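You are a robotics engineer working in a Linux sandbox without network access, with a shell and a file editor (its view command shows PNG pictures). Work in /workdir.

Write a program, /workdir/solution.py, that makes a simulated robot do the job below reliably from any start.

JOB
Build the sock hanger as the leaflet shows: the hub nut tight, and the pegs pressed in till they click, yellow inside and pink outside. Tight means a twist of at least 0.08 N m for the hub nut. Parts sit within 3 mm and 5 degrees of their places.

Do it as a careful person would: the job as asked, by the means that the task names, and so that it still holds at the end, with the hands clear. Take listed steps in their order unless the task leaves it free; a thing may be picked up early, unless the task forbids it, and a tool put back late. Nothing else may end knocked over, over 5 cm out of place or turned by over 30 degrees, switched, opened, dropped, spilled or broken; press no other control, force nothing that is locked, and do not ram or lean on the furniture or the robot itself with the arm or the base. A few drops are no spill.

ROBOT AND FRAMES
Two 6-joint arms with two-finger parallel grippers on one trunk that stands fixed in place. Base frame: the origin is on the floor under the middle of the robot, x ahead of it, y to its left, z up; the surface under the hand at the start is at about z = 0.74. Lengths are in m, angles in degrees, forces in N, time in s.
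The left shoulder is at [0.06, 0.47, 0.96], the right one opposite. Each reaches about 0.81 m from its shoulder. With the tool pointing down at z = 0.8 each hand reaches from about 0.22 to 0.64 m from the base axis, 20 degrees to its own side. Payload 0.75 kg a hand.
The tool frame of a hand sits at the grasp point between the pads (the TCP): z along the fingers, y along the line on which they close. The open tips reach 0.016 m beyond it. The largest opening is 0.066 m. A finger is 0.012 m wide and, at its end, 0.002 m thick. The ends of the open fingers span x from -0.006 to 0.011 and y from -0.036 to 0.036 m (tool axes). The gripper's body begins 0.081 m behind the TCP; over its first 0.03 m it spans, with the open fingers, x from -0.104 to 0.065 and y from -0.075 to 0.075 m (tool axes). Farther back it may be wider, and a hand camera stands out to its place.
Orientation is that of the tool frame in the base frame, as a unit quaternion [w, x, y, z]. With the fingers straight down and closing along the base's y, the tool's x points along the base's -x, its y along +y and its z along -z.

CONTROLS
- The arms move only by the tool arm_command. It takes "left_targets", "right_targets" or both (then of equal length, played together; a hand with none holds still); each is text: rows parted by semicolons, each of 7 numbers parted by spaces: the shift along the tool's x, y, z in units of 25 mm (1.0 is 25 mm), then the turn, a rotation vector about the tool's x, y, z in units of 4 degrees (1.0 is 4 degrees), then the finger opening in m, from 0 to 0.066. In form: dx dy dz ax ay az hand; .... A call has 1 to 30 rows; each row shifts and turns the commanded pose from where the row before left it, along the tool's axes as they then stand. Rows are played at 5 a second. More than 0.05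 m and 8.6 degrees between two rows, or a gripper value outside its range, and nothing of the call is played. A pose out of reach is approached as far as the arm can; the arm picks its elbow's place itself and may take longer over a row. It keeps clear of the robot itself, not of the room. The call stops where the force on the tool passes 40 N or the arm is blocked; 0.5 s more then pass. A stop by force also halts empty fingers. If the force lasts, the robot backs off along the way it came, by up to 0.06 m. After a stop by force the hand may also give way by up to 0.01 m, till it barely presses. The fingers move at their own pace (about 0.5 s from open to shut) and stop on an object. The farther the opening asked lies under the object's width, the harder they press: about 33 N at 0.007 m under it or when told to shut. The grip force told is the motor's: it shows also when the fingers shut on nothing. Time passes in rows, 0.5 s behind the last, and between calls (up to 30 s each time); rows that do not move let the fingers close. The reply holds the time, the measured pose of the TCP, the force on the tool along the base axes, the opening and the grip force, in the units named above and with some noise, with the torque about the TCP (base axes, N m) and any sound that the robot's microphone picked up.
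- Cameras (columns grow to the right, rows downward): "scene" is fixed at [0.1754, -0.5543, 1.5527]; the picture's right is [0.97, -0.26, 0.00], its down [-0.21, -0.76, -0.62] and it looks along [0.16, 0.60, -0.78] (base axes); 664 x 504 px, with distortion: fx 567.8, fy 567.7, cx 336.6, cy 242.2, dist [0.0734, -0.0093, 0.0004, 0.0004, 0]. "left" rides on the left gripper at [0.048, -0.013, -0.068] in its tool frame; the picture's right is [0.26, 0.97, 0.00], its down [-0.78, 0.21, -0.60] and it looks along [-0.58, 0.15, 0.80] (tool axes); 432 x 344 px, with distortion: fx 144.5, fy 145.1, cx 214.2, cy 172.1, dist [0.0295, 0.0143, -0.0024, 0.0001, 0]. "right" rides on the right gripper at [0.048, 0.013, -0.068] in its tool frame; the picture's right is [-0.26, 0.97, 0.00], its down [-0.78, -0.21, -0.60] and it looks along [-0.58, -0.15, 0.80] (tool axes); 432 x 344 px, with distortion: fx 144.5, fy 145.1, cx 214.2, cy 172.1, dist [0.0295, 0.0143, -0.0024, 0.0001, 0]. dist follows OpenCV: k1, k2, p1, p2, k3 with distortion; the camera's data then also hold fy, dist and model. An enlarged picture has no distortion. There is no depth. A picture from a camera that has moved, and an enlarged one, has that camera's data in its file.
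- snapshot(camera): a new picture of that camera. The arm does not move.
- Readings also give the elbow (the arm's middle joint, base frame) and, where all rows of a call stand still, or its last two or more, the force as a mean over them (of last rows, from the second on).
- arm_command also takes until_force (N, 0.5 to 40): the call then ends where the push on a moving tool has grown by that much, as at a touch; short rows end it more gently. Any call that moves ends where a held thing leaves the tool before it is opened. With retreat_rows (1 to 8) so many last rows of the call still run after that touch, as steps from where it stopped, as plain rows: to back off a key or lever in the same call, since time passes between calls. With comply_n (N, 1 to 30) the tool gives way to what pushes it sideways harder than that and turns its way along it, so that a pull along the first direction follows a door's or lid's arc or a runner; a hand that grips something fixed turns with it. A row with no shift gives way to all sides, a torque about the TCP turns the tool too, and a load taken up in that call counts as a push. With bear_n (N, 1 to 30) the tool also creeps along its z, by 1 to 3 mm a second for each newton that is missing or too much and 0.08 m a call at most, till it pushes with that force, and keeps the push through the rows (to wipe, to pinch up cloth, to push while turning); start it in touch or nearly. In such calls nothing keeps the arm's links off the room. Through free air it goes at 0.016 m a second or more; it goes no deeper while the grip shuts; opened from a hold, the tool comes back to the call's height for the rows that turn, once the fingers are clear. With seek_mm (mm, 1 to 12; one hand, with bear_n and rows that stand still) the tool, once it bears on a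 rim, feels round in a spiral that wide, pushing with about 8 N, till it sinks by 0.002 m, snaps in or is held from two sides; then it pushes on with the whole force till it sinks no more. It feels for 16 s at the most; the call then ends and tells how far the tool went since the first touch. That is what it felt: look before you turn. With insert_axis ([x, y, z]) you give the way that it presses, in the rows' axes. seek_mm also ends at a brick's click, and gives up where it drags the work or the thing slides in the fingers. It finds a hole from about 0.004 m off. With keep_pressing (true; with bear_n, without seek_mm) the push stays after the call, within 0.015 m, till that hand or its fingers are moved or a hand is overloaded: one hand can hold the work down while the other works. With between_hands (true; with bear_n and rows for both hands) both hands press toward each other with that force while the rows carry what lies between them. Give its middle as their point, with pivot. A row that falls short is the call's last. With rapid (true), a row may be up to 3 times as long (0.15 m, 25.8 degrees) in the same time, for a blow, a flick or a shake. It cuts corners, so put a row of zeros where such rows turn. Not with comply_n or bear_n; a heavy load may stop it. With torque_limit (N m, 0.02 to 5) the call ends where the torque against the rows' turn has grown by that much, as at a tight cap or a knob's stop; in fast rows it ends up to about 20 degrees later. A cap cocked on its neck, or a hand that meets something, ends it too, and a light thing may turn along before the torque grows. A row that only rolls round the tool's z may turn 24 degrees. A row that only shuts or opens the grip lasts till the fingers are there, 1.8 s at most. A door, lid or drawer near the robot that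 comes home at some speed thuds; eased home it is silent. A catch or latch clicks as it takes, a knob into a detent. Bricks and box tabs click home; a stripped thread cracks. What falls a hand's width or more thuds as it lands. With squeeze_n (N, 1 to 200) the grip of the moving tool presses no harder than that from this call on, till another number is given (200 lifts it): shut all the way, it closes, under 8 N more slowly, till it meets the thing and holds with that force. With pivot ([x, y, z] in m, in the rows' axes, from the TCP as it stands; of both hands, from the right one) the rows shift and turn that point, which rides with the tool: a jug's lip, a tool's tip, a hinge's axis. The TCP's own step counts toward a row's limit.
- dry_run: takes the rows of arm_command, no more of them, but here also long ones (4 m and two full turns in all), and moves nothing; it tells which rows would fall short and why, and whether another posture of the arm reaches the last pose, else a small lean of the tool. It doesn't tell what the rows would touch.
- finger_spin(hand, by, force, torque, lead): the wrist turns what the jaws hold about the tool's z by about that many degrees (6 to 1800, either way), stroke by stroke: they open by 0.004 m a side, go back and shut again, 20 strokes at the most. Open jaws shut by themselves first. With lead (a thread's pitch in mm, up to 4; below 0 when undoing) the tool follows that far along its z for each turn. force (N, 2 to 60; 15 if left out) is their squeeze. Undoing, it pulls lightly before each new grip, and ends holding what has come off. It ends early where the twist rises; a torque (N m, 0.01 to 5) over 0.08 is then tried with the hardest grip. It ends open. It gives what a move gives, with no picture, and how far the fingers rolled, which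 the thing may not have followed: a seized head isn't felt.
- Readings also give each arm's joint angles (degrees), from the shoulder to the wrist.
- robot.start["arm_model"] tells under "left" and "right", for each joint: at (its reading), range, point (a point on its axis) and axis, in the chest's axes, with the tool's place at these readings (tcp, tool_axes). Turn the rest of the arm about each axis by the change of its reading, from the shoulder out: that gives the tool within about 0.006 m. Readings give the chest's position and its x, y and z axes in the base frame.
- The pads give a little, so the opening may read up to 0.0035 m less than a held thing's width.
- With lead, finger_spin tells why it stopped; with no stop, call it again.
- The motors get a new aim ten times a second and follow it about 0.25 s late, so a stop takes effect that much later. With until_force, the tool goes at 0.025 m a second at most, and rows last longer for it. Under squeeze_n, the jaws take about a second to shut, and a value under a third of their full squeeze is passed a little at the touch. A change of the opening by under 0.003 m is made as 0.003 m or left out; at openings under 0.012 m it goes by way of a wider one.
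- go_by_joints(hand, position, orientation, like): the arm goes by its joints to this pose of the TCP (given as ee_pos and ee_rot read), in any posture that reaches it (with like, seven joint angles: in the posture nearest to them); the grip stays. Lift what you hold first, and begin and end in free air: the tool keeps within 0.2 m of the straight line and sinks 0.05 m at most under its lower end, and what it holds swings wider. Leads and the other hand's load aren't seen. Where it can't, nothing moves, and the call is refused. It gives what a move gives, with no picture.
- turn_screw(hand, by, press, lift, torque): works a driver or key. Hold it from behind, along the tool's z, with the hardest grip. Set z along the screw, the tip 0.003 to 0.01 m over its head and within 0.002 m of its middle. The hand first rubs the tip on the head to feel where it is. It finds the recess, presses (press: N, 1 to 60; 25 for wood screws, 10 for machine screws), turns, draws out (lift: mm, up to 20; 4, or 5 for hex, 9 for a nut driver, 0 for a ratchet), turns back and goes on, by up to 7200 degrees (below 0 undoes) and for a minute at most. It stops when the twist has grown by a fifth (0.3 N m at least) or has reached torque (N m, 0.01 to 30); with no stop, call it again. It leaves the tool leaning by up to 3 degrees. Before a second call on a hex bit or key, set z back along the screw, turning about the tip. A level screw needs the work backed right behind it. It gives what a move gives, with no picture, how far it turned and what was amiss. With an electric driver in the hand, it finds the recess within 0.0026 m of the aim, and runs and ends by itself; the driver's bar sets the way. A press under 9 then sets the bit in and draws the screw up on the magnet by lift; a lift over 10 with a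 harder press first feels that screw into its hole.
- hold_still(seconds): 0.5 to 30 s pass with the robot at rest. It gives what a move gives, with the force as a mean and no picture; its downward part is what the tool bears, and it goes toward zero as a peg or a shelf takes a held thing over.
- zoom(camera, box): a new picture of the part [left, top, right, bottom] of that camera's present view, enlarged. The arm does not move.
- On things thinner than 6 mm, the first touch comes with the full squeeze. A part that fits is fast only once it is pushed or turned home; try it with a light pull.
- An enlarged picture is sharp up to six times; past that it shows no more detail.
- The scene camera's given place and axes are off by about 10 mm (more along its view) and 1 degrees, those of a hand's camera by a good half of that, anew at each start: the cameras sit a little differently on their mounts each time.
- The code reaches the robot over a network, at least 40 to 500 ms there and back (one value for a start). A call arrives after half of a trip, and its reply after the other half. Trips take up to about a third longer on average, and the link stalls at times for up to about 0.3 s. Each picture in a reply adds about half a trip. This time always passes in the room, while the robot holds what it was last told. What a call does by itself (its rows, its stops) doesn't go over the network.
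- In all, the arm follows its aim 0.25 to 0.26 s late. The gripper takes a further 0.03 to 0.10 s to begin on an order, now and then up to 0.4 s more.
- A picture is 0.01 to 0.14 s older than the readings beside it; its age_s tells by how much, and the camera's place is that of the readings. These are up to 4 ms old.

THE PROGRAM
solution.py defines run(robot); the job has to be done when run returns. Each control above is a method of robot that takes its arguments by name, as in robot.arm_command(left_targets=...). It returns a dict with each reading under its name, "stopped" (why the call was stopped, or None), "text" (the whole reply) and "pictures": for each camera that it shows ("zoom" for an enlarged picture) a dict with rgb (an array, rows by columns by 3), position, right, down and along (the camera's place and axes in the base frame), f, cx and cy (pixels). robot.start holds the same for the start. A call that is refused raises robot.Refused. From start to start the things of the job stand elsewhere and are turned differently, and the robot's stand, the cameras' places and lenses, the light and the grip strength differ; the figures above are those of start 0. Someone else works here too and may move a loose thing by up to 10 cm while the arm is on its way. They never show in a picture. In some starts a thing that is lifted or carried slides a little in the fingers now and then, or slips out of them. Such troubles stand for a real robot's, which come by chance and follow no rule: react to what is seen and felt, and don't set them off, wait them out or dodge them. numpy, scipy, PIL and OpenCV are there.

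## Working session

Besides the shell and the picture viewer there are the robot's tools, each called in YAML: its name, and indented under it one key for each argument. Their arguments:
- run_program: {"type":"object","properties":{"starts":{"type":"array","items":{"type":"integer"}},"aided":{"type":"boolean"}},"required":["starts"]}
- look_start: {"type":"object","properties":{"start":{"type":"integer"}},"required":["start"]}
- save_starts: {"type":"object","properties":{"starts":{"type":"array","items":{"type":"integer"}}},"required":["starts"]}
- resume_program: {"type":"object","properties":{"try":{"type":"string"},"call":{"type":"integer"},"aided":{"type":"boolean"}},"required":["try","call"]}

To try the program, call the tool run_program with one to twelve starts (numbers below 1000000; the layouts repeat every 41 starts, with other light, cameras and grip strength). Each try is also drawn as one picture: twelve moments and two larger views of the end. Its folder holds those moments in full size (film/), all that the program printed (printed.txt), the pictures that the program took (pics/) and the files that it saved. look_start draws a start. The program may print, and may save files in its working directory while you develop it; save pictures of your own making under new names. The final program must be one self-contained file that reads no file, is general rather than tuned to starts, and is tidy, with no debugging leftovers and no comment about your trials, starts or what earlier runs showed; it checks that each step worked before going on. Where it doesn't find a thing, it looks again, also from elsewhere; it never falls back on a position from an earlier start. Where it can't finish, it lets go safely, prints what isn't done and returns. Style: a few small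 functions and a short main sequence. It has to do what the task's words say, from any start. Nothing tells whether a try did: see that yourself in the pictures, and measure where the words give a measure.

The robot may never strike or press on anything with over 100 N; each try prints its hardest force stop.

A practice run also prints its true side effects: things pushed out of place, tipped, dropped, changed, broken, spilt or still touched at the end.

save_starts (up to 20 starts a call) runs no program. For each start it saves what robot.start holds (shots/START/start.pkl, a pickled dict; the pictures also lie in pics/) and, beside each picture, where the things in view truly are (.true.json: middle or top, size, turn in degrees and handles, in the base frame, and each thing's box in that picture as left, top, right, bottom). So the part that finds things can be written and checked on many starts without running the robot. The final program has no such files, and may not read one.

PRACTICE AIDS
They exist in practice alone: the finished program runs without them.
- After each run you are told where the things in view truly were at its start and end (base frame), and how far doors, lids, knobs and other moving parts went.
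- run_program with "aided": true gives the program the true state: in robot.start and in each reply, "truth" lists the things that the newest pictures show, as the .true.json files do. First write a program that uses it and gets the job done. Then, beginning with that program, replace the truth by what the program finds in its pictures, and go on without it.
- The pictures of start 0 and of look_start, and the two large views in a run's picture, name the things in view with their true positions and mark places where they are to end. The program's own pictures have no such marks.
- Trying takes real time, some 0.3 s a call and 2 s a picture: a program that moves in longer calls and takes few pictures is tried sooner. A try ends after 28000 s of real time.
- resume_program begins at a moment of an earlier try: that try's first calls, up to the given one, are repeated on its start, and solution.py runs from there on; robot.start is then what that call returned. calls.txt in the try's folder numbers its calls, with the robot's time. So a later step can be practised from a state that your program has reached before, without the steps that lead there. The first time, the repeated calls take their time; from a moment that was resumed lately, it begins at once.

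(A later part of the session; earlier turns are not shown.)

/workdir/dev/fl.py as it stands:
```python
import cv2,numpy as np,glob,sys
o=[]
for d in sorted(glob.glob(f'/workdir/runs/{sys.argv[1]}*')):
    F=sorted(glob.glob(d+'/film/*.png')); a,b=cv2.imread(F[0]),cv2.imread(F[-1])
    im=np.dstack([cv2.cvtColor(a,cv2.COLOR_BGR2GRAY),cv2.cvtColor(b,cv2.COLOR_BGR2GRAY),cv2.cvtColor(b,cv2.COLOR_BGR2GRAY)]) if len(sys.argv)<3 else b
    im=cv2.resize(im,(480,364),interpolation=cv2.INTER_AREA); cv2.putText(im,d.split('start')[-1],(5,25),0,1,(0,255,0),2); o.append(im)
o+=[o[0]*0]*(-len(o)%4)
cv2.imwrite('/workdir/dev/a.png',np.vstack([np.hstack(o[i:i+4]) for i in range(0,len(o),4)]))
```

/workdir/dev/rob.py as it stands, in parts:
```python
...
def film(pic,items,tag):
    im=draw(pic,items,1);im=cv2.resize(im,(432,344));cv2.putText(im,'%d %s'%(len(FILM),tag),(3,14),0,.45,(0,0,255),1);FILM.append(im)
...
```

run_program:
  starts: [206,209,210,218,219,221,223,224,241,243,244,40]

```text
start 206: the program ran to its end; ended at 2349 s after 1586 calls; force stops 0; side effects: none; picture: runs/057_start206/film.png
truly, at the start (base frame, m): hanger hub middle [0.404, -0.094, 0.755], turned -64.0 degrees; hanger arm middle [0.255, 0.285, 0.748], turned -135.0 degrees; hanger arm middle [0.476, 0.35, 0.748], turned -103.0 degrees; hanger arm middle [0.361, 0.224, 0.748], turned -63.0 degrees; hanger arm middle [0.487, 0.232, 0.748], turned 175.0 degrees; hanger arm middle [0.425, 0.045, 0.748], turned 154.0 degrees; yellow hanger peg middle [0.39, -0.333, 0.783], turned 9.0 degrees; pink hanger peg middle [0.404, -0.424, 0.783], turned 9.0 degrees; yellow hanger peg middle [0.291, -0.349, 0.783], turned 9.0 degrees; pink hanger peg middle [0.305, -0.44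, 0.783], turned 9.0 degrees; yellow hanger peg middle [0.298, -0.394, 0.783], turned 9.0 degrees; pink hanger peg middle [0.333, -0.296, 0.783], turned 9.0 degrees; yellow hanger peg middle [0.347, -0.387, 0.783], turned 9.0 degrees; pink hanger peg middle [0.354, -0.432, 0.783], turned 9.0 degrees; yellow hanger peg middle [0.284, -0.303, 0.783], turned 9.0 degrees; pink hanger peg middle [0.397, -0.379, 0.783], turned 9.0 degrees
truly, at the end (base frame, m): hanger hub middle [0.408, 0.165, 0.755], turned -162.0 degrees; hanger arm middle [0.472, 0.235, 0.748], turned 17.0 degrees; hanger arm middle [0.411, 0.291, 0.748], turned 77.0 degrees; hanger arm middle [0.315, 0.184, 0.748], turned -161.0 degrees; hanger arm middle [0.455, 0.155, 0.748], turned -42.0 degrees; hanger arm middle [0.332, 0.266, 0.748], turned 137.0 degrees; hanger arm middle [0.375, 0.129, 0.748], turned -103.0 degrees; yellow hanger peg middle [0.375, 0.129, 0.783], turned -102.0 degrees; pink hanger peg middle [0.423, 0.345, 0.783], turned 77.0 degrees; yellow hanger peg middle [0.332, 0.266, 0.784], turned 137.0 degrees; pink hanger peg middle [0.291, 0.303, 0.783], turned 135.0 degrees; yellow hanger peg middle [0.472, 0.235, 0.783], turned 17.0 degrees; pink hanger peg middle [0.363, 0.076, 0.784], turned -104.0 degrees; yellow hanger peg middle [0.315, 0.184, 0.783], turned -163.0 degrees; pink hanger peg middle [0.496, 0.119, 0.783], turned -42.0 degrees; yellow hanger peg middle [0.455, 0.155, 0.783], turned -42.0 degrees
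the nut is not where it was; trying again

start 209: the program ran to its end; ended at 2932 s after 1830 calls; force stops 0; side effects: none; picture: runs/057_start209/film.png
truly, at the start (base frame, m): hanger hub middle [0.341, -0.03, 0.755], turned -156.0 degrees; hanger arm middle [0.407, 0.245, 0.748], turned -26.0 degrees; hanger arm middle [0.31, 0.243, 0.748], turned -99.0 degrees; hanger arm middle [0.328, 0.149, 0.748], turned -3.0 degrees; hanger arm middle [0.5, 0.081, 0.748], turned 140.0 degrees; hanger arm middle [0.397, 0.405, 0.748], turned -61.0 degrees; yellow hanger peg middle [0.415, -0.219, 0.783], turned 26.0 degrees; pink hanger peg middle [0.456, -0.302, 0.783], turned 26.0 degrees; yellow hanger peg middle [0.325, -0.263, 0.783], turned 26.0 degrees; pink hanger peg middle [0.366, -0.346, 0.783], turned 26.0 degrees; yellow hanger peg middle [0.346, -0.304, 0.783], turned 26.0 degrees; pink hanger peg middle [0.35, -0.2, 0.783], turned 26.0 degrees; yellow hanger peg middle [0.39, -0.282, 0.783], turned 26.0 degrees; pink hanger peg middle [0.411, -0.324, 0.783], turned 26.0 degrees; yellow hanger peg middle [0.305, -0.222, 0.783], turned 26.0 degrees; pink hanger peg middle [0.435, -0.26, 0.783], turned 26.0 degrees
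truly, at the end (base frame, m): hanger hub middle [0.359, 0.244, 0.755], turned 41.0 degrees; hanger arm middle [0.375, 0.29, 0.748], turned 100.0 degrees; hanger arm middle [0.312, 0.235, 0.748], turned 161.0 degrees; hanger arm middle [0.406, 0.127, 0.748], turned -79.0 degrees; hanger arm middle [0.328, 0.154, 0.748], turned -139.0 degrees; hanger arm middle [0.469, 0.183, 0.748], turned -18.0 degrees; hanger arm middle [0.453, 0.264, 0.748], turned 41.0 degrees; yellow hanger peg middle [0.469, 0.183, 0.784], turned -18.0 degrees; pink hanger peg middle [0.26, 0.253, 0.783], turned 162.0 degrees; yellow hanger peg middle [0.406, 0.127, 0.783], turned -81.0 degrees; pink hanger peg middle [0.416, 0.074, 0.783], turned -80.0 degrees; yellow hanger peg middle [0.375, 0.29, 0.783], turned 101.0 degrees; pink hanger peg middle [0.522, 0.166, 0.783], turned -19.0 degrees; yellow hanger peg middle [0.453, 0.264, 0.783], turned 40.0 degrees; pink hanger peg middle [0.286, 0.119, 0.783], turned -140.0 degrees; yellow hanger peg middle [0.312, 0.235, 0.783], turned 161.0 degrees

start 210: the program ran to its end; ended at 3323 s after 2197 calls; force stops 0; side effects: none; picture: runs/057_start210/film.png
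truly, at the start (base frame, m): hanger hub middle [0.498, 0.059, 0.755], turned 0.0 degrees; hanger arm middle [0.334, 0.56, 0.748], turned 99.0 degrees; hanger arm middle [0.379, 0.394, 0.748], turned -86.0 degrees; hanger arm middle [0.466, 0.476, 0.748], turned -82.0 degrees; hanger arm middle [0.552, 0.242, 0.748], turned 171.0 degrees; hanger arm middle [0.55, 0.365, 0.748], turned 50.0 degrees; hanger arm middle [0.596, 0.544, 0.748], turned 168.0 degrees; yellow hanger peg middle [0.466, -0.142, 0.783], turned -4.0 degrees; pink hanger peg middle [0.46, -0.234, 0.783], turned -4.0 degrees; yellow hanger peg middle [0.366, -0.136, 0.783], turned -4.0 degrees; pink hanger peg middle [0.36, -0.228, 0.783], turned -4.0 degrees; yellow hanger peg middle [0.363, -0.182, 0.783], turned -4.0 degrees; pink hanger peg middle [0.419, -0.093, 0.783], turned -4.0 degrees; yellow hanger peg middle [0.413, -0.185, 0.783], turned -4.0 degrees; pink hanger peg middle [0.41, -0.231, 0.783], turned -4.0 degrees; yellow hanger peg middle [0.369, -0.09, 0.783], turned -4.0 degrees
truly, at the end (base frame, m): hanger hub middle [0.461, 0.51, 0.755], turned 24.0 degrees; hanger arm middle [0.47, 0.385, 0.748], turned -97.0 degrees; hanger arm middle [0.556, 0.5, 0.748], turned 24.0 degrees; hanger arm middle [0.404, 0.433, 0.748], turned -156.0 degrees; hanger arm middle [0.546, 0.417, 0.748], turned -37.0 degrees; hanger arm middle [0.489, 0.549, 0.748], turned 84.0 degrees; hanger arm middle [0.413, 0.517, 0.748], turned 142.0 degrees; yellow hanger peg middle [0.413, 0.517, 0.783], turned 143.0 degrees; pink hanger peg middle [0.589, 0.384, 0.783], turned -37.0 degrees; yellow hanger peg middle [0.489, 0.549, 0.783], turned 82.0 degrees; pink hanger peg middle [0.37, 0.55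, 0.783], turned 142.0 degrees; yellow hanger peg middle [0.404, 0.434, 0.783], turned -156.0 degrees; pink hanger peg middle [0.606, 0.522, 0.783], turned 24.0 degrees; yellow hanger peg middle [0.47, 0.385, 0.783], turned -97.0 degrees; pink hanger peg middle [0.354, 0.411, 0.783], turned -156.0 degrees; yellow hanger peg middle [0.546, 0.417, 0.783], turned -38.0 degrees
the hanger is not where it was; trying again

start 218: the program ran to its end; ended at 3154 s after 1937 calls; force stops 0; side effects: none; picture: runs/057_start218/film.png
truly, at the start (base frame, m): hanger hub middle [0.603, 0.143, 0.755], turned 177.0 degrees; hanger arm middle [0.476, 0.135, 0.748], turned -13.0 degrees; hanger arm middle [0.371, 0.377, 0.748], turned -82.0 degrees; hanger arm middle [0.579, 0.362, 0.748], turned -139.0 degrees; hanger arm middle [0.33, 0.146, 0.748], turned -85.0 degrees; hanger arm middle [0.479, 0.445, 0.748], turned 76.0 degrees; hanger arm middle [0.416, 0.244, 0.748], turned -7.0 degrees; yellow hanger peg middle [0.526, -0.168, 0.783], turned 31.0 degrees; pink hanger peg middle [0.572, -0.247, 0.783], turned 31.0 degrees; yellow hanger peg middle [0.439, -0.219, 0.783], turned 31.0 degrees; pink hanger peg middle [0.486, -0.298, 0.783], turned 31.0 degrees; yellow hanger peg middle [0.463, -0.258, 0.783], turned 31.0 degrees; pink hanger peg middle [0.459, -0.154, 0.783], turned 31.0 degrees; yellow hanger peg middle [0.506, -0.233, 0.783], turned 31.0 degrees; pink hanger peg middle [0.529, -0.272, 0.783], turned 31.0 degrees; yellow hanger peg middle [0.416, -0.179, 0.783], turned 31.0 degrees
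truly, at the end (base frame, m): hanger hub middle [0.478, 0.332, 0.755], turned -173.0 degrees; hanger arm middle [0.423, 0.446, 0.748], turned 126.0 degrees; hanger arm middle [0.44, 0.303, 0.748], turned -112.0 degrees; hanger arm middle [0.505, 0.456, 0.748], turned 67.0 degrees; hanger arm middle [0.523, 0.314, 0.748], turned -53.0 degrees; hanger arm middle [0.555, 0.39, 0.748], turned 7.0 degrees; hanger arm middle [0.39, 0.369, 0.748], turned -173.0 degrees; yellow hanger peg middle [0.39, 0.369, 0.783], turned -171.0 degrees; pink hanger peg middle [0.556, 0.27, 0.783], turned -52.0 degrees; yellow hanger peg middle [0.523, 0.314, 0.783], turned -53.0 degrees; pink hanger peg middle [0.609, 0.397, 0.783], turned 6.0 degrees; yellow hanger peg middle [0.423, 0.446, 0.783], turned 126.0 degrees; pink hanger peg middle [0.336, 0.362, 0.783], turned -172.0 degrees; yellow hanger peg middle [0.555, 0.39, 0.783], turned 7.0 degrees; pink hanger peg middle [0.39, 0.49, 0.783], turned 126.0 degrees; yellow hanger peg middle [0.44, 0.303, 0.783], turned -112.0 degrees

start 219: the program ran to its end; ended at 2748 s after 1751 calls; force stops 0; side effects: none; picture: runs/057_start219/film.png
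truly, at the start (base frame, m): hanger hub middle [0.437, -0.045, 0.755], turned 179.0 degrees; hanger arm middle [0.286, 0.308, 0.748], turned -102.0 degrees; hanger arm middle [0.347, 0.357, 0.748], turned -103.0 degrees; hanger arm middle [0.497, 0.137, 0.748], turned -112.0 degrees; hanger arm middle [0.447, 0.315, 0.748], turned -86.0 degrees; hanger arm middle [0.54, 0.325, 0.748], turned 118.0 degrees; hanger arm middle [0.313, 0.043, 0.748], turned 134.0 degrees; yellow hanger peg middle [0.353, -0.26, 0.783], turned -11.0 degrees; pink hanger peg middle [0.336, -0.351, 0.783], turned -11.0 degrees; yellow hanger peg middle [0.255, -0.242, 0.783], turned -11.0 degrees; pink hanger peg middle [0.237, -0.332, 0.783], turned -11.0 degrees; yellow hanger peg middle [0.246, -0.287, 0.783], turned -11.0 degrees; pink hanger peg middle [0.313, -0.206, 0.783], turned -11.0 degrees; yellow hanger peg middle [0.295, -0.296, 0.783], turned -11.0 degrees; pink hanger peg middle [0.287, -0.341, 0.783], turned -11.0 degrees; yellow hanger peg middle [0.263, -0.196, 0.783], turned -11.0 degrees
truly, at the end (base frame, m): hanger hub middle [0.346, 0.216, 0.755], turned 82.0 degrees; hanger arm middle [0.383, 0.127, 0.748], turned -97.0 degrees; hanger arm middle [0.47, 0.242, 0.748], turned 22.0 degrees; hanger arm middle [0.459, 0.159, 0.748], turned -37.0 degrees; hanger arm middle [0.405, 0.292, 0.748], turned 83.0 degrees; hanger arm middle [0.328, 0.261, 0.748], turned 141.0 degrees; hanger arm middle [0.317, 0.177, 0.748], turned -157.0 degrees; yellow hanger peg middle [0.383, 0.128, 0.783], turned -97.0 degrees; pink hanger peg middle [0.521, 0.263, 0.783], turned 21.0 degrees; yellow hanger peg middle [0.328, 0.261, 0.783], turned 141.0 degrees; pink hanger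 peg middle [0.376, 0.073, 0.783], turned -97.0 degrees; yellow hanger peg middle [0.459, 0.16, 0.783], turned 142.0 degrees; pink hanger peg middle [0.412, 0.346, 0.783], turned 82.0 degrees; yellow hanger peg middle [0.317, 0.177, 0.783], turned -157.0 degrees; pink hanger peg middle [0.285, 0.295, 0.783], turned 140.0 degrees; yellow hanger peg middle [0.405, 0.292, 0.783], turned 83.0 degrees
the peg board is not to be seen; trying again
the fingers missed the hub; trying again
the arm is not where it was; trying again

start 221: the program ran to its end; ended at 2778 s after 2120 calls; force stops 0; side effects: none; picture: runs/057_start221/film.png
truly, at the start (base frame, m): hanger hub middle [0.494, 0.154, 0.755], turned -13.0 degrees; hanger arm middle [0.23, 0.358, 0.748], turned -106.0 degrees; hanger arm middle [0.309, 0.311, 0.748], turned -85.0 degrees; hanger arm middle [0.432, 0.396, 0.748], turned 10.0 degrees; hanger arm middle [0.513, 0.315, 0.748], turned -26.0 degrees; hanger arm middle [0.6, 0.45, 0.748], turned -16.0 degrees; hanger arm middle [0.321, 0.147, 0.748], turned -113.0 degrees; yellow hanger peg middle [0.4, -0.175, 0.783], turned 28.0 degrees; pink hanger peg middle [0.443, -0.256, 0.783], turned 28.0 degrees; yellow hanger peg middle [0.312, -0.222, 0.783], turned 28.0 degrees; pink hanger peg middle [0.355, -0.303, 0.783], turned 28.0 degrees; yellow hanger peg middle [0.333, -0.263, 0.783], turned 28.0 degrees; pink hanger peg middle [0.334, -0.158, 0.783], turned 28.0 degrees; yellow hanger peg middle [0.378, -0.239, 0.783], turned 28.0 degrees; pink hanger peg middle [0.399, -0.28, 0.783], turned 28.0 degrees; yellow hanger peg middle [0.29, -0.181, 0.783], turned 28.0 degrees
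truly, at the end (base frame, m): hanger hub middle [0.434, 0.194, 0.755], turned -112.0 degrees; hanger arm middle [0.308, 0.199, 0.748], turned -171.0 degrees; hanger arm middle [0.42, 0.288, 0.748], turned 69.0 degrees; hanger arm middle [0.358, 0.134, 0.748], turned -112.0 degrees; hanger arm middle [0.472, 0.222, 0.748], turned 8.0 degrees; hanger arm middle [0.339, 0.276, 0.748], turned 128.0 degrees; hanger arm middle [0.442, 0.146, 0.748], turned -51.0 degrees; yellow hanger peg middle [0.472, 0.222, 0.783], turned 8.0 degrees; pink hanger peg middle [0.337, 0.084, 0.783], turned -115.0 degrees; yellow hanger peg middle [0.42, 0.288, 0.783], turned 69.0 degrees; pink hanger peg middle [0.305, 0.32, 0.783], turned 124.0 degrees; yellow hanger peg middle [0.358, 0.134, 0.783], turned -112.0 degrees; pink hanger peg middle [0.526, 0.23, 0.783], turned 8.0 degrees; yellow hanger peg middle [0.442, 0.146, 0.783], turned -52.0 degrees; pink hanger peg middle [0.254, 0.19, 0.783], turned -171.0 degrees; yellow hanger peg middle [0.339, 0.276, 0.783], turned 128.0 degrees
the arm is not where it was; trying again
no hole for the yellow peg is within reach; trying again

start 223: the program ran to its end; ended at 2590 s after 1645 calls; force stops 0; side effects: none; picture: runs/057_start223/film.png
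truly, at the start (base frame, m): hanger hub middle [0.458, -0.005, 0.755], turned 164.0 degrees; hanger arm middle [0.281, 0.357, 0.748], turned -83.0 degrees; hanger arm middle [0.298, 0.212, 0.748], turned -66.0 degrees; hanger arm middle [0.549, 0.446, 0.748], turned -7.0 degrees; hanger arm middle [0.463, 0.187, 0.748], turned -114.0 degrees; hanger arm middle [0.714, 0.305, 0.748], turned -62.0 degrees; hanger arm middle [0.382, 0.368, 0.748], turned -140.0 degrees; yellow hanger peg middle [0.475, -0.201, 0.783], turned 26.0 degrees; pink hanger peg middle [0.515, -0.284, 0.783], turned 26.0 degrees; yellow hanger peg middle [0.385, -0.245, 0.783], turned 26.0 degrees; pink hanger peg middle [0.425, -0.327, 0.783], turned 26.0 degrees; yellow hanger peg middle [0.405, -0.286, 0.783], turned 26.0 degrees; pink hanger peg middle [0.41, -0.181, 0.783], turned 26.0 degrees; yellow hanger peg middle [0.45, -0.264, 0.783], turned 26.0 degrees; pink hanger peg middle [0.47, -0.306, 0.783], turned 26.0 degrees; yellow hanger peg middle [0.365, -0.203, 0.783], turned 26.0 degrees
truly, at the end (base frame, m): hanger hub middle [0.381, 0.192, 0.755], turned 139.0 degrees; hanger arm middle [0.348, 0.282, 0.748], turned 140.0 degrees; hanger arm middle [0.427, 0.309, 0.748], turned 79.0 degrees; hanger arm middle [0.334, 0.2, 0.748], turned -161.0 degrees; hanger arm middle [0.397, 0.146, 0.748], turned -100.0 degrees; hanger arm middle [0.476, 0.175, 0.748], turned -39.0 degrees; hanger arm middle [0.49, 0.256, 0.748], turned 20.0 degrees; yellow hanger peg middle [0.397, 0.146, 0.784], turned -99.0 degrees; pink hanger peg middle [0.519, 0.141, 0.783], turned -39.0 degrees; yellow hanger peg middle [0.49, 0.256, 0.783], turned 19.0 degrees; pink hanger peg middle [0.438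, 0.363, 0.783], turned 80.0 degrees; yellow hanger peg middle [0.476, 0.175, 0.783], turned -39.0 degrees; pink hanger peg middle [0.388, 0.092, 0.783], turned -100.0 degrees; yellow hanger peg middle [0.427, 0.309, 0.783], turned 78.0 degrees; pink hanger peg middle [0.306, 0.317, 0.783], turned 140.0 degrees; yellow hanger peg middle [0.334, 0.2, 0.783], turned -162.0 degrees
the arm is not where it was; trying again

start 224: the program ran to its end; ended at 2389 s after 1564 calls; force stops 0; side effects: none; picture: runs/057_start224/film.png
truly, at the start (base frame, m): hanger hub middle [0.525, -0.047, 0.755], turned 36.0 degrees; hanger arm middle [0.348, 0.028, 0.748], turned 174.0 degrees; hanger arm middle [0.51, 0.246, 0.748], turned 21.0 degrees; hanger arm middle [0.431, 0.366, 0.748], turned 163.0 degrees; hanger arm middle [0.602, 0.36, 0.748], turned -95.0 degrees; hanger arm middle [0.344, 0.155, 0.748], turned 17.0 degrees; hanger arm middle [0.488, 0.134, 0.748], turned -1.0 degrees; yellow hanger peg middle [0.411, -0.293, 0.783], turned -21.0 degrees; pink hanger peg middle [0.378, -0.378, 0.783], turned -21.0 degrees; yellow hanger peg middle [0.317, -0.257, 0.783], turned -21.0 degrees; pink hanger peg middle [0.284, -0.342, 0.783], turned -21.0 degrees; yellow hanger peg middle [0.301, -0.3, 0.783], turned -21.0 degrees; pink hanger peg middle [0.381, -0.232, 0.783], turned -21.0 degrees; yellow hanger peg middle [0.348, -0.318, 0.783], turned -21.0 degrees; pink hanger peg middle [0.331, -0.36, 0.783], turned -21.0 degrees; yellow hanger peg middle [0.334, -0.214, 0.783], turned -21.0 degrees
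truly, at the end (base frame, m): hanger hub middle [0.466, 0.262, 0.755], turned -68.0 degrees; hanger arm middle [0.504, 0.231, 0.748], turned -9.0 degrees; hanger arm middle [0.37, 0.179, 0.748], turned -129.0 degrees; hanger arm middle [0.452, 0.167, 0.748], turned -69.0 degrees; hanger arm middle [0.473, 0.309, 0.748], turned 51.0 degrees; hanger arm middle [0.391, 0.321, 0.748], turned 112.0 degrees; hanger arm middle [0.339, 0.256, 0.748], turned 172.0 degrees; yellow hanger peg middle [0.473, 0.308, 0.783], turned 51.0 degrees; pink hanger peg middle [0.558, 0.222, 0.783], turned -8.0 degrees; yellow hanger peg middle [0.452, 0.167, 0.783], turned -69.0 degrees; pink hanger peg middle [0.508, 0.351, 0.783], turned 50.0 degrees; yellow hanger peg middle [0.391, 0.321, 0.783], turned 111.0 degrees; pink hanger peg middle [0.37, 0.372, 0.783], turned 110.0 degrees; yellow hanger peg middle [0.37, 0.179, 0.783], turned -129.0 degrees; pink hanger peg middle [0.335, 0.136, 0.783], turned -128.0 degrees; yellow hanger peg middle [0.504, 0.231, 0.783], turned -9.0 degrees
the hub is not where it was; trying again

start 241: the program ran to its end; ended at 2922 s after 1669 calls; force stops 0; side effects: none; picture: runs/057_start241/film.png
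truly, at the start (base frame, m): hanger hub middle [0.388, 0.018, 0.755], turned 54.0 degrees; hanger arm middle [0.39, 0.363, 0.748], turned -85.0 degrees; hanger arm middle [0.412, 0.228, 0.748], turned 23.0 degrees; hanger arm middle [0.597, 0.334, 0.748], turned -97.0 degrees; hanger arm middle [0.304, 0.316, 0.748], turned 87.0 degrees; hanger arm middle [0.492, 0.349, 0.748], turned -10.0 degrees; hanger arm middle [0.547, 0.17, 0.748], turned 75.0 degrees; yellow hanger peg middle [0.436, -0.26, 0.783], turned -23.0 degrees; pink hanger peg middle [0.4, -0.345, 0.783], turned -23.0 degrees; yellow hanger peg middle [0.344, -0.221, 0.783], turned -23.0 degrees; pink hanger peg middle [0.308, -0.306, 0.783], turned -23.0 degrees; yellow hanger peg middle [0.326, -0.263, 0.783], turned -23.0 degrees; pink hanger peg middle [0.408, -0.198, 0.783], turned -23.0 degrees; yellow hanger peg middle [0.372, -0.283, 0.783], turned -23.0 degrees; pink hanger peg middle [0.354, -0.325, 0.783], turned -23.0 degrees; yellow hanger peg middle [0.362, -0.179, 0.783], turned -23.0 degrees
truly, at the end (base frame, m): hanger hub middle [0.378, 0.223, 0.755], turned 124.0 degrees; hanger arm middle [0.381, 0.174, 0.748], turned -116.0 degrees; hanger arm middle [0.501, 0.255, 0.748], turned 3.0 degrees; hanger arm middle [0.335, 0.243, 0.748], turned -176.0 degrees; hanger arm middle [0.454, 0.324, 0.748], turned 65.0 degrees; hanger arm middle [0.372, 0.318, 0.748], turned 123.0 degrees; hanger arm middle [0.464, 0.18, 0.748], turned -56.0 degrees; yellow hanger peg middle [0.464, 0.18, 0.783], turned -56.0 degrees; pink hanger peg middle [0.495, 0.134, 0.783], turned -56.0 degrees; yellow hanger peg middle [0.5, 0.254, 0.783], turned 3.0 degrees; pink hanger peg middle [0.342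, 0.364, 0.783], turned 122.0 degrees; yellow hanger peg middle [0.372, 0.318, 0.783], turned 122.0 degrees; pink hanger peg middle [0.28, 0.24, 0.783], turned -177.0 degrees; yellow hanger peg middle [0.381, 0.174, 0.783], turned -116.0 degrees; pink hanger peg middle [0.555, 0.258, 0.783], turned 2.0 degrees; yellow hanger peg middle [0.454, 0.323, 0.783], turned 65.0 degrees

start 243: the program ran to its end; ended at 2368 s after 1550 calls; force stops 0; side effects: none; picture: runs/057_start243/film.png
truly, at the start (base frame, m): hanger hub middle [0.539, -0.12, 0.755], turned 21.0 degrees; hanger arm middle [0.45, 0.074, 0.748], turned 12.0 degrees; hanger arm middle [0.4, 0.149, 0.748], turned -174.0 degrees; hanger arm middle [0.437, 0.348, 0.748], turned -130.0 degrees; hanger arm middle [0.536, 0.426, 0.748], turned -113.0 degrees; hanger arm middle [0.533, 0.255, 0.748], turned -166.0 degrees; hanger arm middle [0.69, 0.331, 0.748], turned -79.0 degrees; yellow hanger peg middle [0.382, -0.283, 0.783], turned -6.0 degrees; pink hanger peg middle [0.372, -0.375, 0.783], turned -6.0 degrees; yellow hanger peg middle [0.283, -0.273, 0.783], turned -6.0 degrees; pink hanger peg middle [0.273, -0.364, 0.783], turned -6.0 degrees; yellow hanger peg middle [0.278, -0.318, 0.783], turned -6.0 degrees; pink hanger peg middle [0.338, -0.232, 0.783], turned -6.0 degrees; yellow hanger peg middle [0.328, -0.324, 0.783], turned -6.0 degrees; pink hanger peg middle [0.323, -0.369, 0.783], turned -6.0 degrees; yellow hanger peg middle [0.288, -0.227, 0.783], turned -6.0 degrees
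truly, at the end (base frame, m): hanger hub middle [0.433, 0.292, 0.755], turned -20.0 degrees; hanger arm middle [0.352, 0.194, 0.748], turned -140.0 degrees; hanger arm middle [0.338, 0.276, 0.748], turned 160.0 degrees; hanger arm middle [0.403, 0.329, 0.748], turned 99.0 degrees; hanger arm middle [0.494, 0.218, 0.748], turned -21.0 degrees; hanger arm middle [0.43, 0.166, 0.748], turned -80.0 degrees; hanger arm middle [0.48, 0.301, 0.748], turned 39.0 degrees; yellow hanger peg middle [0.338, 0.276, 0.783], turned 159.0 degrees; pink hanger peg middle [0.31, 0.159, 0.783], turned -141.0 degrees; yellow hanger peg middle [0.403, 0.329, 0.783], turned 98.0 degrees; pink hanger peg middle [0.287, 0.295, 0.783], turned 157.0 degrees; yellow hanger peg middle [0.352, 0.194, 0.783], turned -142.0 degrees; pink hanger peg middle [0.522, 0.335, 0.783], turned 39.0 degrees; yellow hanger peg middle [0.43, 0.166, 0.784], turned -80.0 degrees; pink hanger peg middle [0.545, 0.199, 0.783], turned -21.0 degrees; yellow hanger peg middle [0.48, 0.301, 0.783], turned 39.0 degrees
a part slipped out of the fingers; trying again

start 244: the program ran to its end; ended at 2978 s after 2063 calls; force stops 3, the hardest at 44 N; side effects: none; picture: runs/057_start244/film.png
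truly, at the start (base frame, m): hanger hub middle [0.509, 0.151, 0.755], turned -23.0 degrees; hanger arm middle [0.248, 0.401, 0.748], turned -84.0 degrees; hanger arm middle [0.295, 0.411, 0.748], turned -86.0 degrees; hanger arm middle [0.342, 0.166, 0.748], turned 102.0 degrees; hanger arm middle [0.455, 0.334, 0.748], turned -99.0 degrees; hanger arm middle [0.349, 0.509, 0.748], turned 78.0 degrees; hanger arm middle [0.524, 0.385, 0.748], turned -103.0 degrees; yellow hanger peg middle [0.393, -0.166, 0.783], turned 31.0 degrees; pink hanger peg middle [0.44, -0.245, 0.783], turned 31.0 degrees; yellow hanger peg middle [0.307, -0.217, 0.783], turned 31.0 degrees; pink hanger peg middle [0.353, -0.296, 0.783], turned 31.0 degrees; yellow hanger peg middle [0.33, -0.257, 0.783], turned 31.0 degrees; pink hanger peg middle [0.326, -0.152, 0.783], turned 31.0 degrees; yellow hanger peg middle [0.373, -0.231, 0.783], turned 31.0 degrees; pink hanger peg middle [0.396, -0.271, 0.783], turned 31.0 degrees; yellow hanger peg middle [0.283, -0.177, 0.783], turned 31.0 degrees
truly, at the end (base frame, m): hanger hub middle [0.351, 0.191, 0.755], turned 118.0 degrees; hanger arm middle [0.353, 0.286, 0.748], turned 119.0 degrees; hanger arm middle [0.436, 0.284, 0.748], turned 59.0 degrees; hanger arm middle [0.433, 0.141, 0.748], turned -61.0 degrees; hanger arm middle [0.349, 0.143, 0.748], turned -122.0 degrees; hanger arm middle [0.476, 0.211, 0.748], turned -2.0 degrees; hanger arm middle [0.31, 0.216, 0.748], turned 178.0 degrees; yellow hanger peg middle [0.31, 0.216, 0.783], turned 178.0 degrees; pink hanger peg middle [0.53, 0.209, 0.783], turned -2.0 degrees; yellow hanger peg middle [0.476, 0.211, 0.783], turned -2.0 degrees; pink hanger peg middle [0.327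, 0.334, 0.783], turned 118.0 degrees; yellow hanger peg middle [0.349, 0.143, 0.783], turned -122.0 degrees; pink hanger peg middle [0.255, 0.219, 0.783], turned 177.0 degrees; yellow hanger peg middle [0.433, 0.141, 0.783], turned -60.0 degrees; pink hanger peg middle [0.464, 0.331, 0.783], turned 60.0 degrees; yellow hanger peg middle [0.353, 0.286, 0.783], turned 119.0 degrees
the fingers missed the arm; trying again
the fingers missed the arm; trying again
a part slipped out of the fingers; trying again
the fingers missed the arm; trying again

start 40: the program ran to its end; ended at 3798 s after 2856 calls; force stops 0; side effects: none; picture: runs/057_start40/film.png
truly, at the start (base frame, m): hanger hub middle [0.42, 0.088, 0.755], turned 98.0 degrees; hanger arm middle [0.638, 0.476, 0.748], turned -25.0 degrees; hanger arm middle [0.297, 0.371, 0.748], turned 110.0 degrees; hanger arm middle [0.524, 0.438, 0.748], turned -71.0 degrees; hanger arm middle [0.392, 0.218, 0.748], turned -169.0 degrees; hanger arm middle [0.592, 0.093, 0.748], turned 111.0 degrees; hanger arm middle [0.578, 0.283, 0.748], turned -148.0 degrees; yellow hanger peg middle [0.484, -0.067, 0.783], turned 1.0 degrees; pink hanger peg middle [0.485, -0.159, 0.783], turned 1.0 degrees; yellow hanger peg middle [0.384, -0.068, 0.783], turned 1.0 degrees; pink hanger peg middle [0.385, -0.16, 0.783], turned 1.0 degrees; yellow hanger peg middle [0.385, -0.114, 0.783], turned 1.0 degrees; pink hanger peg middle [0.433, -0.021, 0.783], turned 1.0 degrees; yellow hanger peg middle [0.435, -0.113, 0.783], turned 1.0 degrees; pink hanger peg middle [0.435, -0.159, 0.783], turned 1.0 degrees; yellow hanger peg middle [0.383, -0.022, 0.783], turned 1.0 degrees
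truly, at the end (base frame, m): hanger hub middle [0.442, 0.345, 0.755], turned 133.0 degrees; hanger arm middle [0.557, 0.398, 0.748], turned 14.0 degrees; hanger arm middle [0.453, 0.298, 0.748], turned -107.0 degrees; hanger arm middle [0.396, 0.358, 0.748], turned -167.0 degrees; hanger arm middle [0.419, 0.438, 0.748], turned 134.0 degrees; hanger arm middle [0.534, 0.317, 0.748], turned -47.0 degrees; hanger arm middle [0.5, 0.457, 0.748], turned 73.0 degrees; yellow hanger peg middle [0.453, 0.298, 0.783], turned 73.0 degrees; pink hanger peg middle [0.437, 0.245, 0.783], turned -111.0 degrees; yellow hanger peg middle [0.533, 0.317, 0.783], turned 132.0 degrees; pink hanger peg middle [0.517, 0.509, 0.783], turned 72.0 degrees; yellow hanger peg middle [0.557, 0.398, 0.783], turned 12.0 degrees; pink hanger peg middle [0.61, 0.411, 0.783], turned -165.0 degrees; yellow hanger peg middle [0.42, 0.438, 0.784], turned -45.0 degrees; pink hanger peg middle [0.382, 0.477, 0.783], turned 135.0 degrees; yellow hanger peg middle [0.5, 0.457, 0.784], turned -106.0 degrees
```

```bash
cd /workdir; md5sum solution.py; ls runs/057_start40 runs/057_start40/film; python - <<'E'
import glob,cv2,numpy as np
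ims=[]
for s in [206,209,210,218,219,221,223,224,241,243,244,40]:
    im=cv2.imread(f'runs/057_start{s}/film.png')[600:,:640].copy(); cv2.putText(im,str(s),(3,28),0,.9,(0,255,0),2); ims.append(im)
cv2.imwrite('dev/b.png',np.vstack([np.hstack(ims[i:i+3]) for i in range(0,12,3)]))
E
python dev/fl.py 057
```

```text
527445bcf2047d4faced974458aa139b  solution.py
runs/057_start40:
calls.txt
film
film.png
pics
printed.txt
solution.py

runs/057_start40/film:
00_0s.png
01_75s.png
02_173s.png
03_343s.png
04_662s.png
05_907s.png
06_1394s.png
07_1910s.png
08_2481s.png
09_2902s.png
10_3386s.png
11_3798s.png
```

View /workdir/dev/a.png

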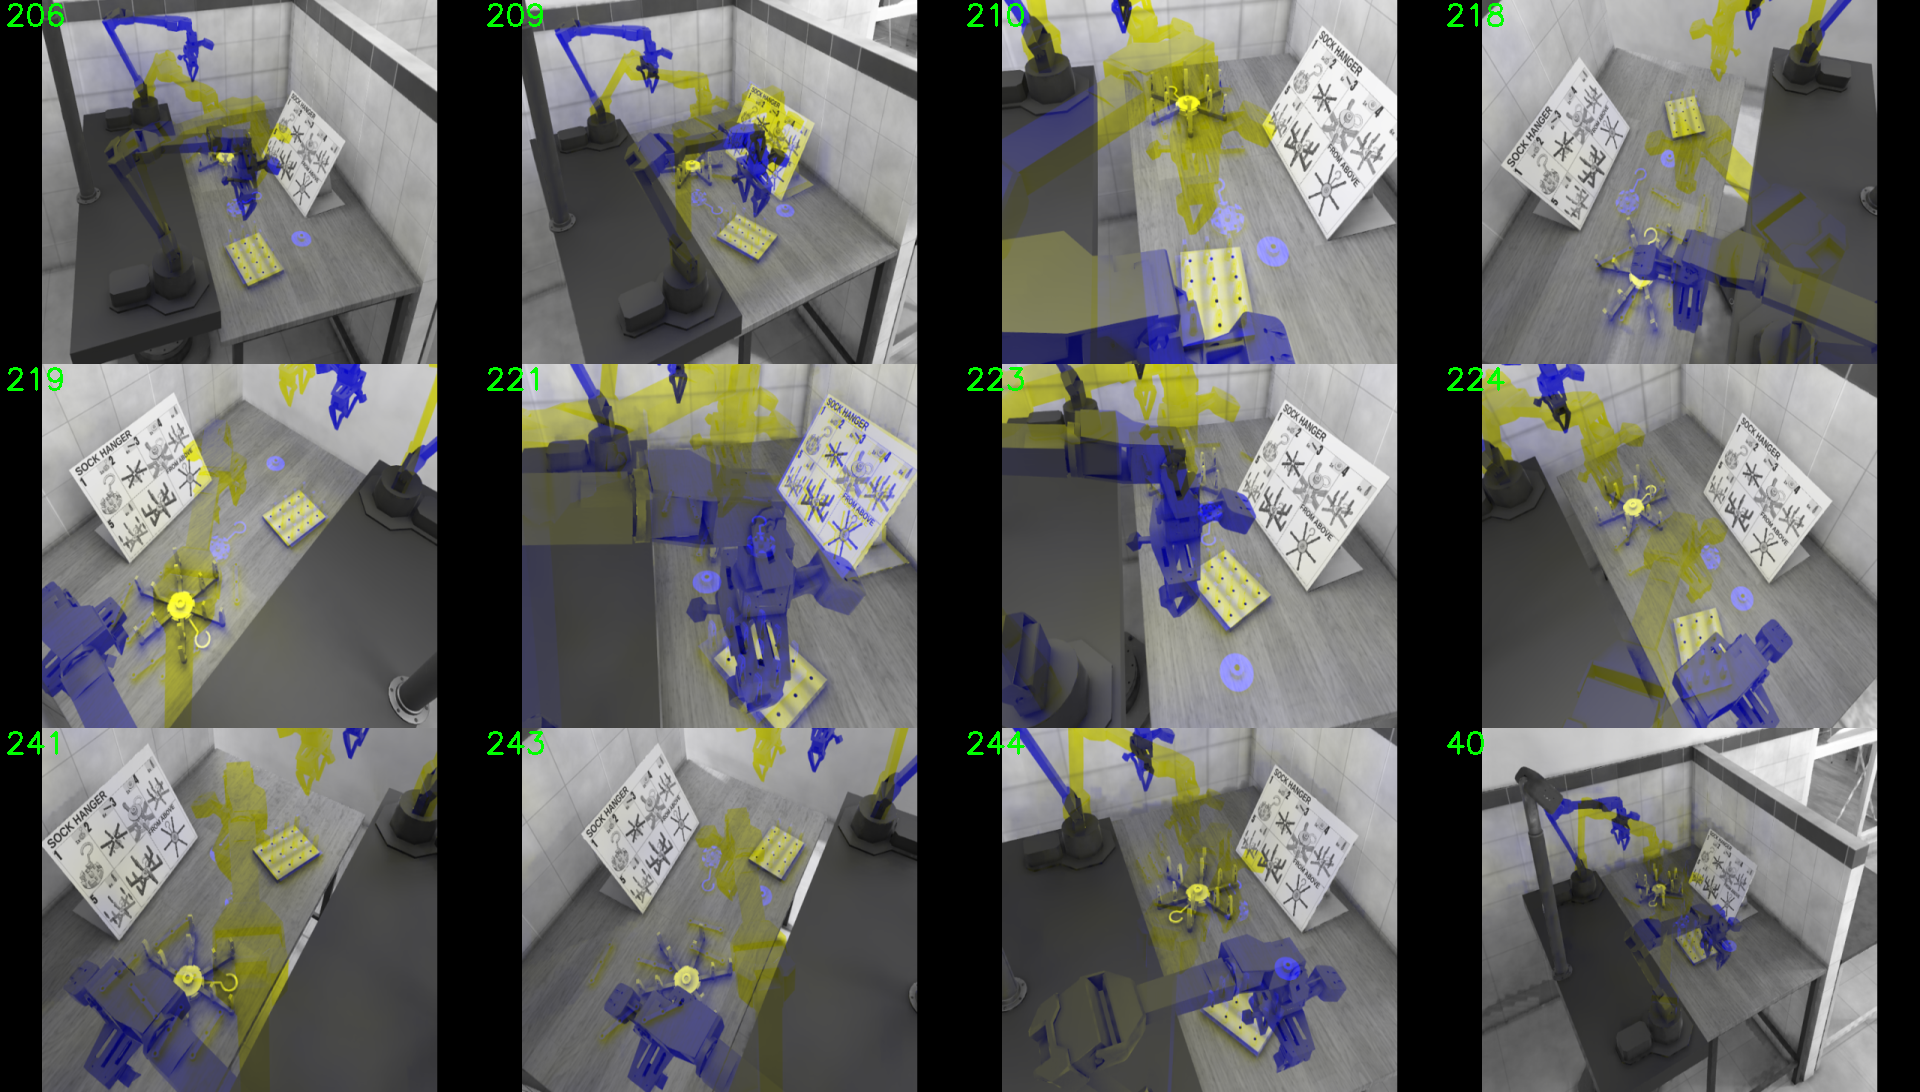

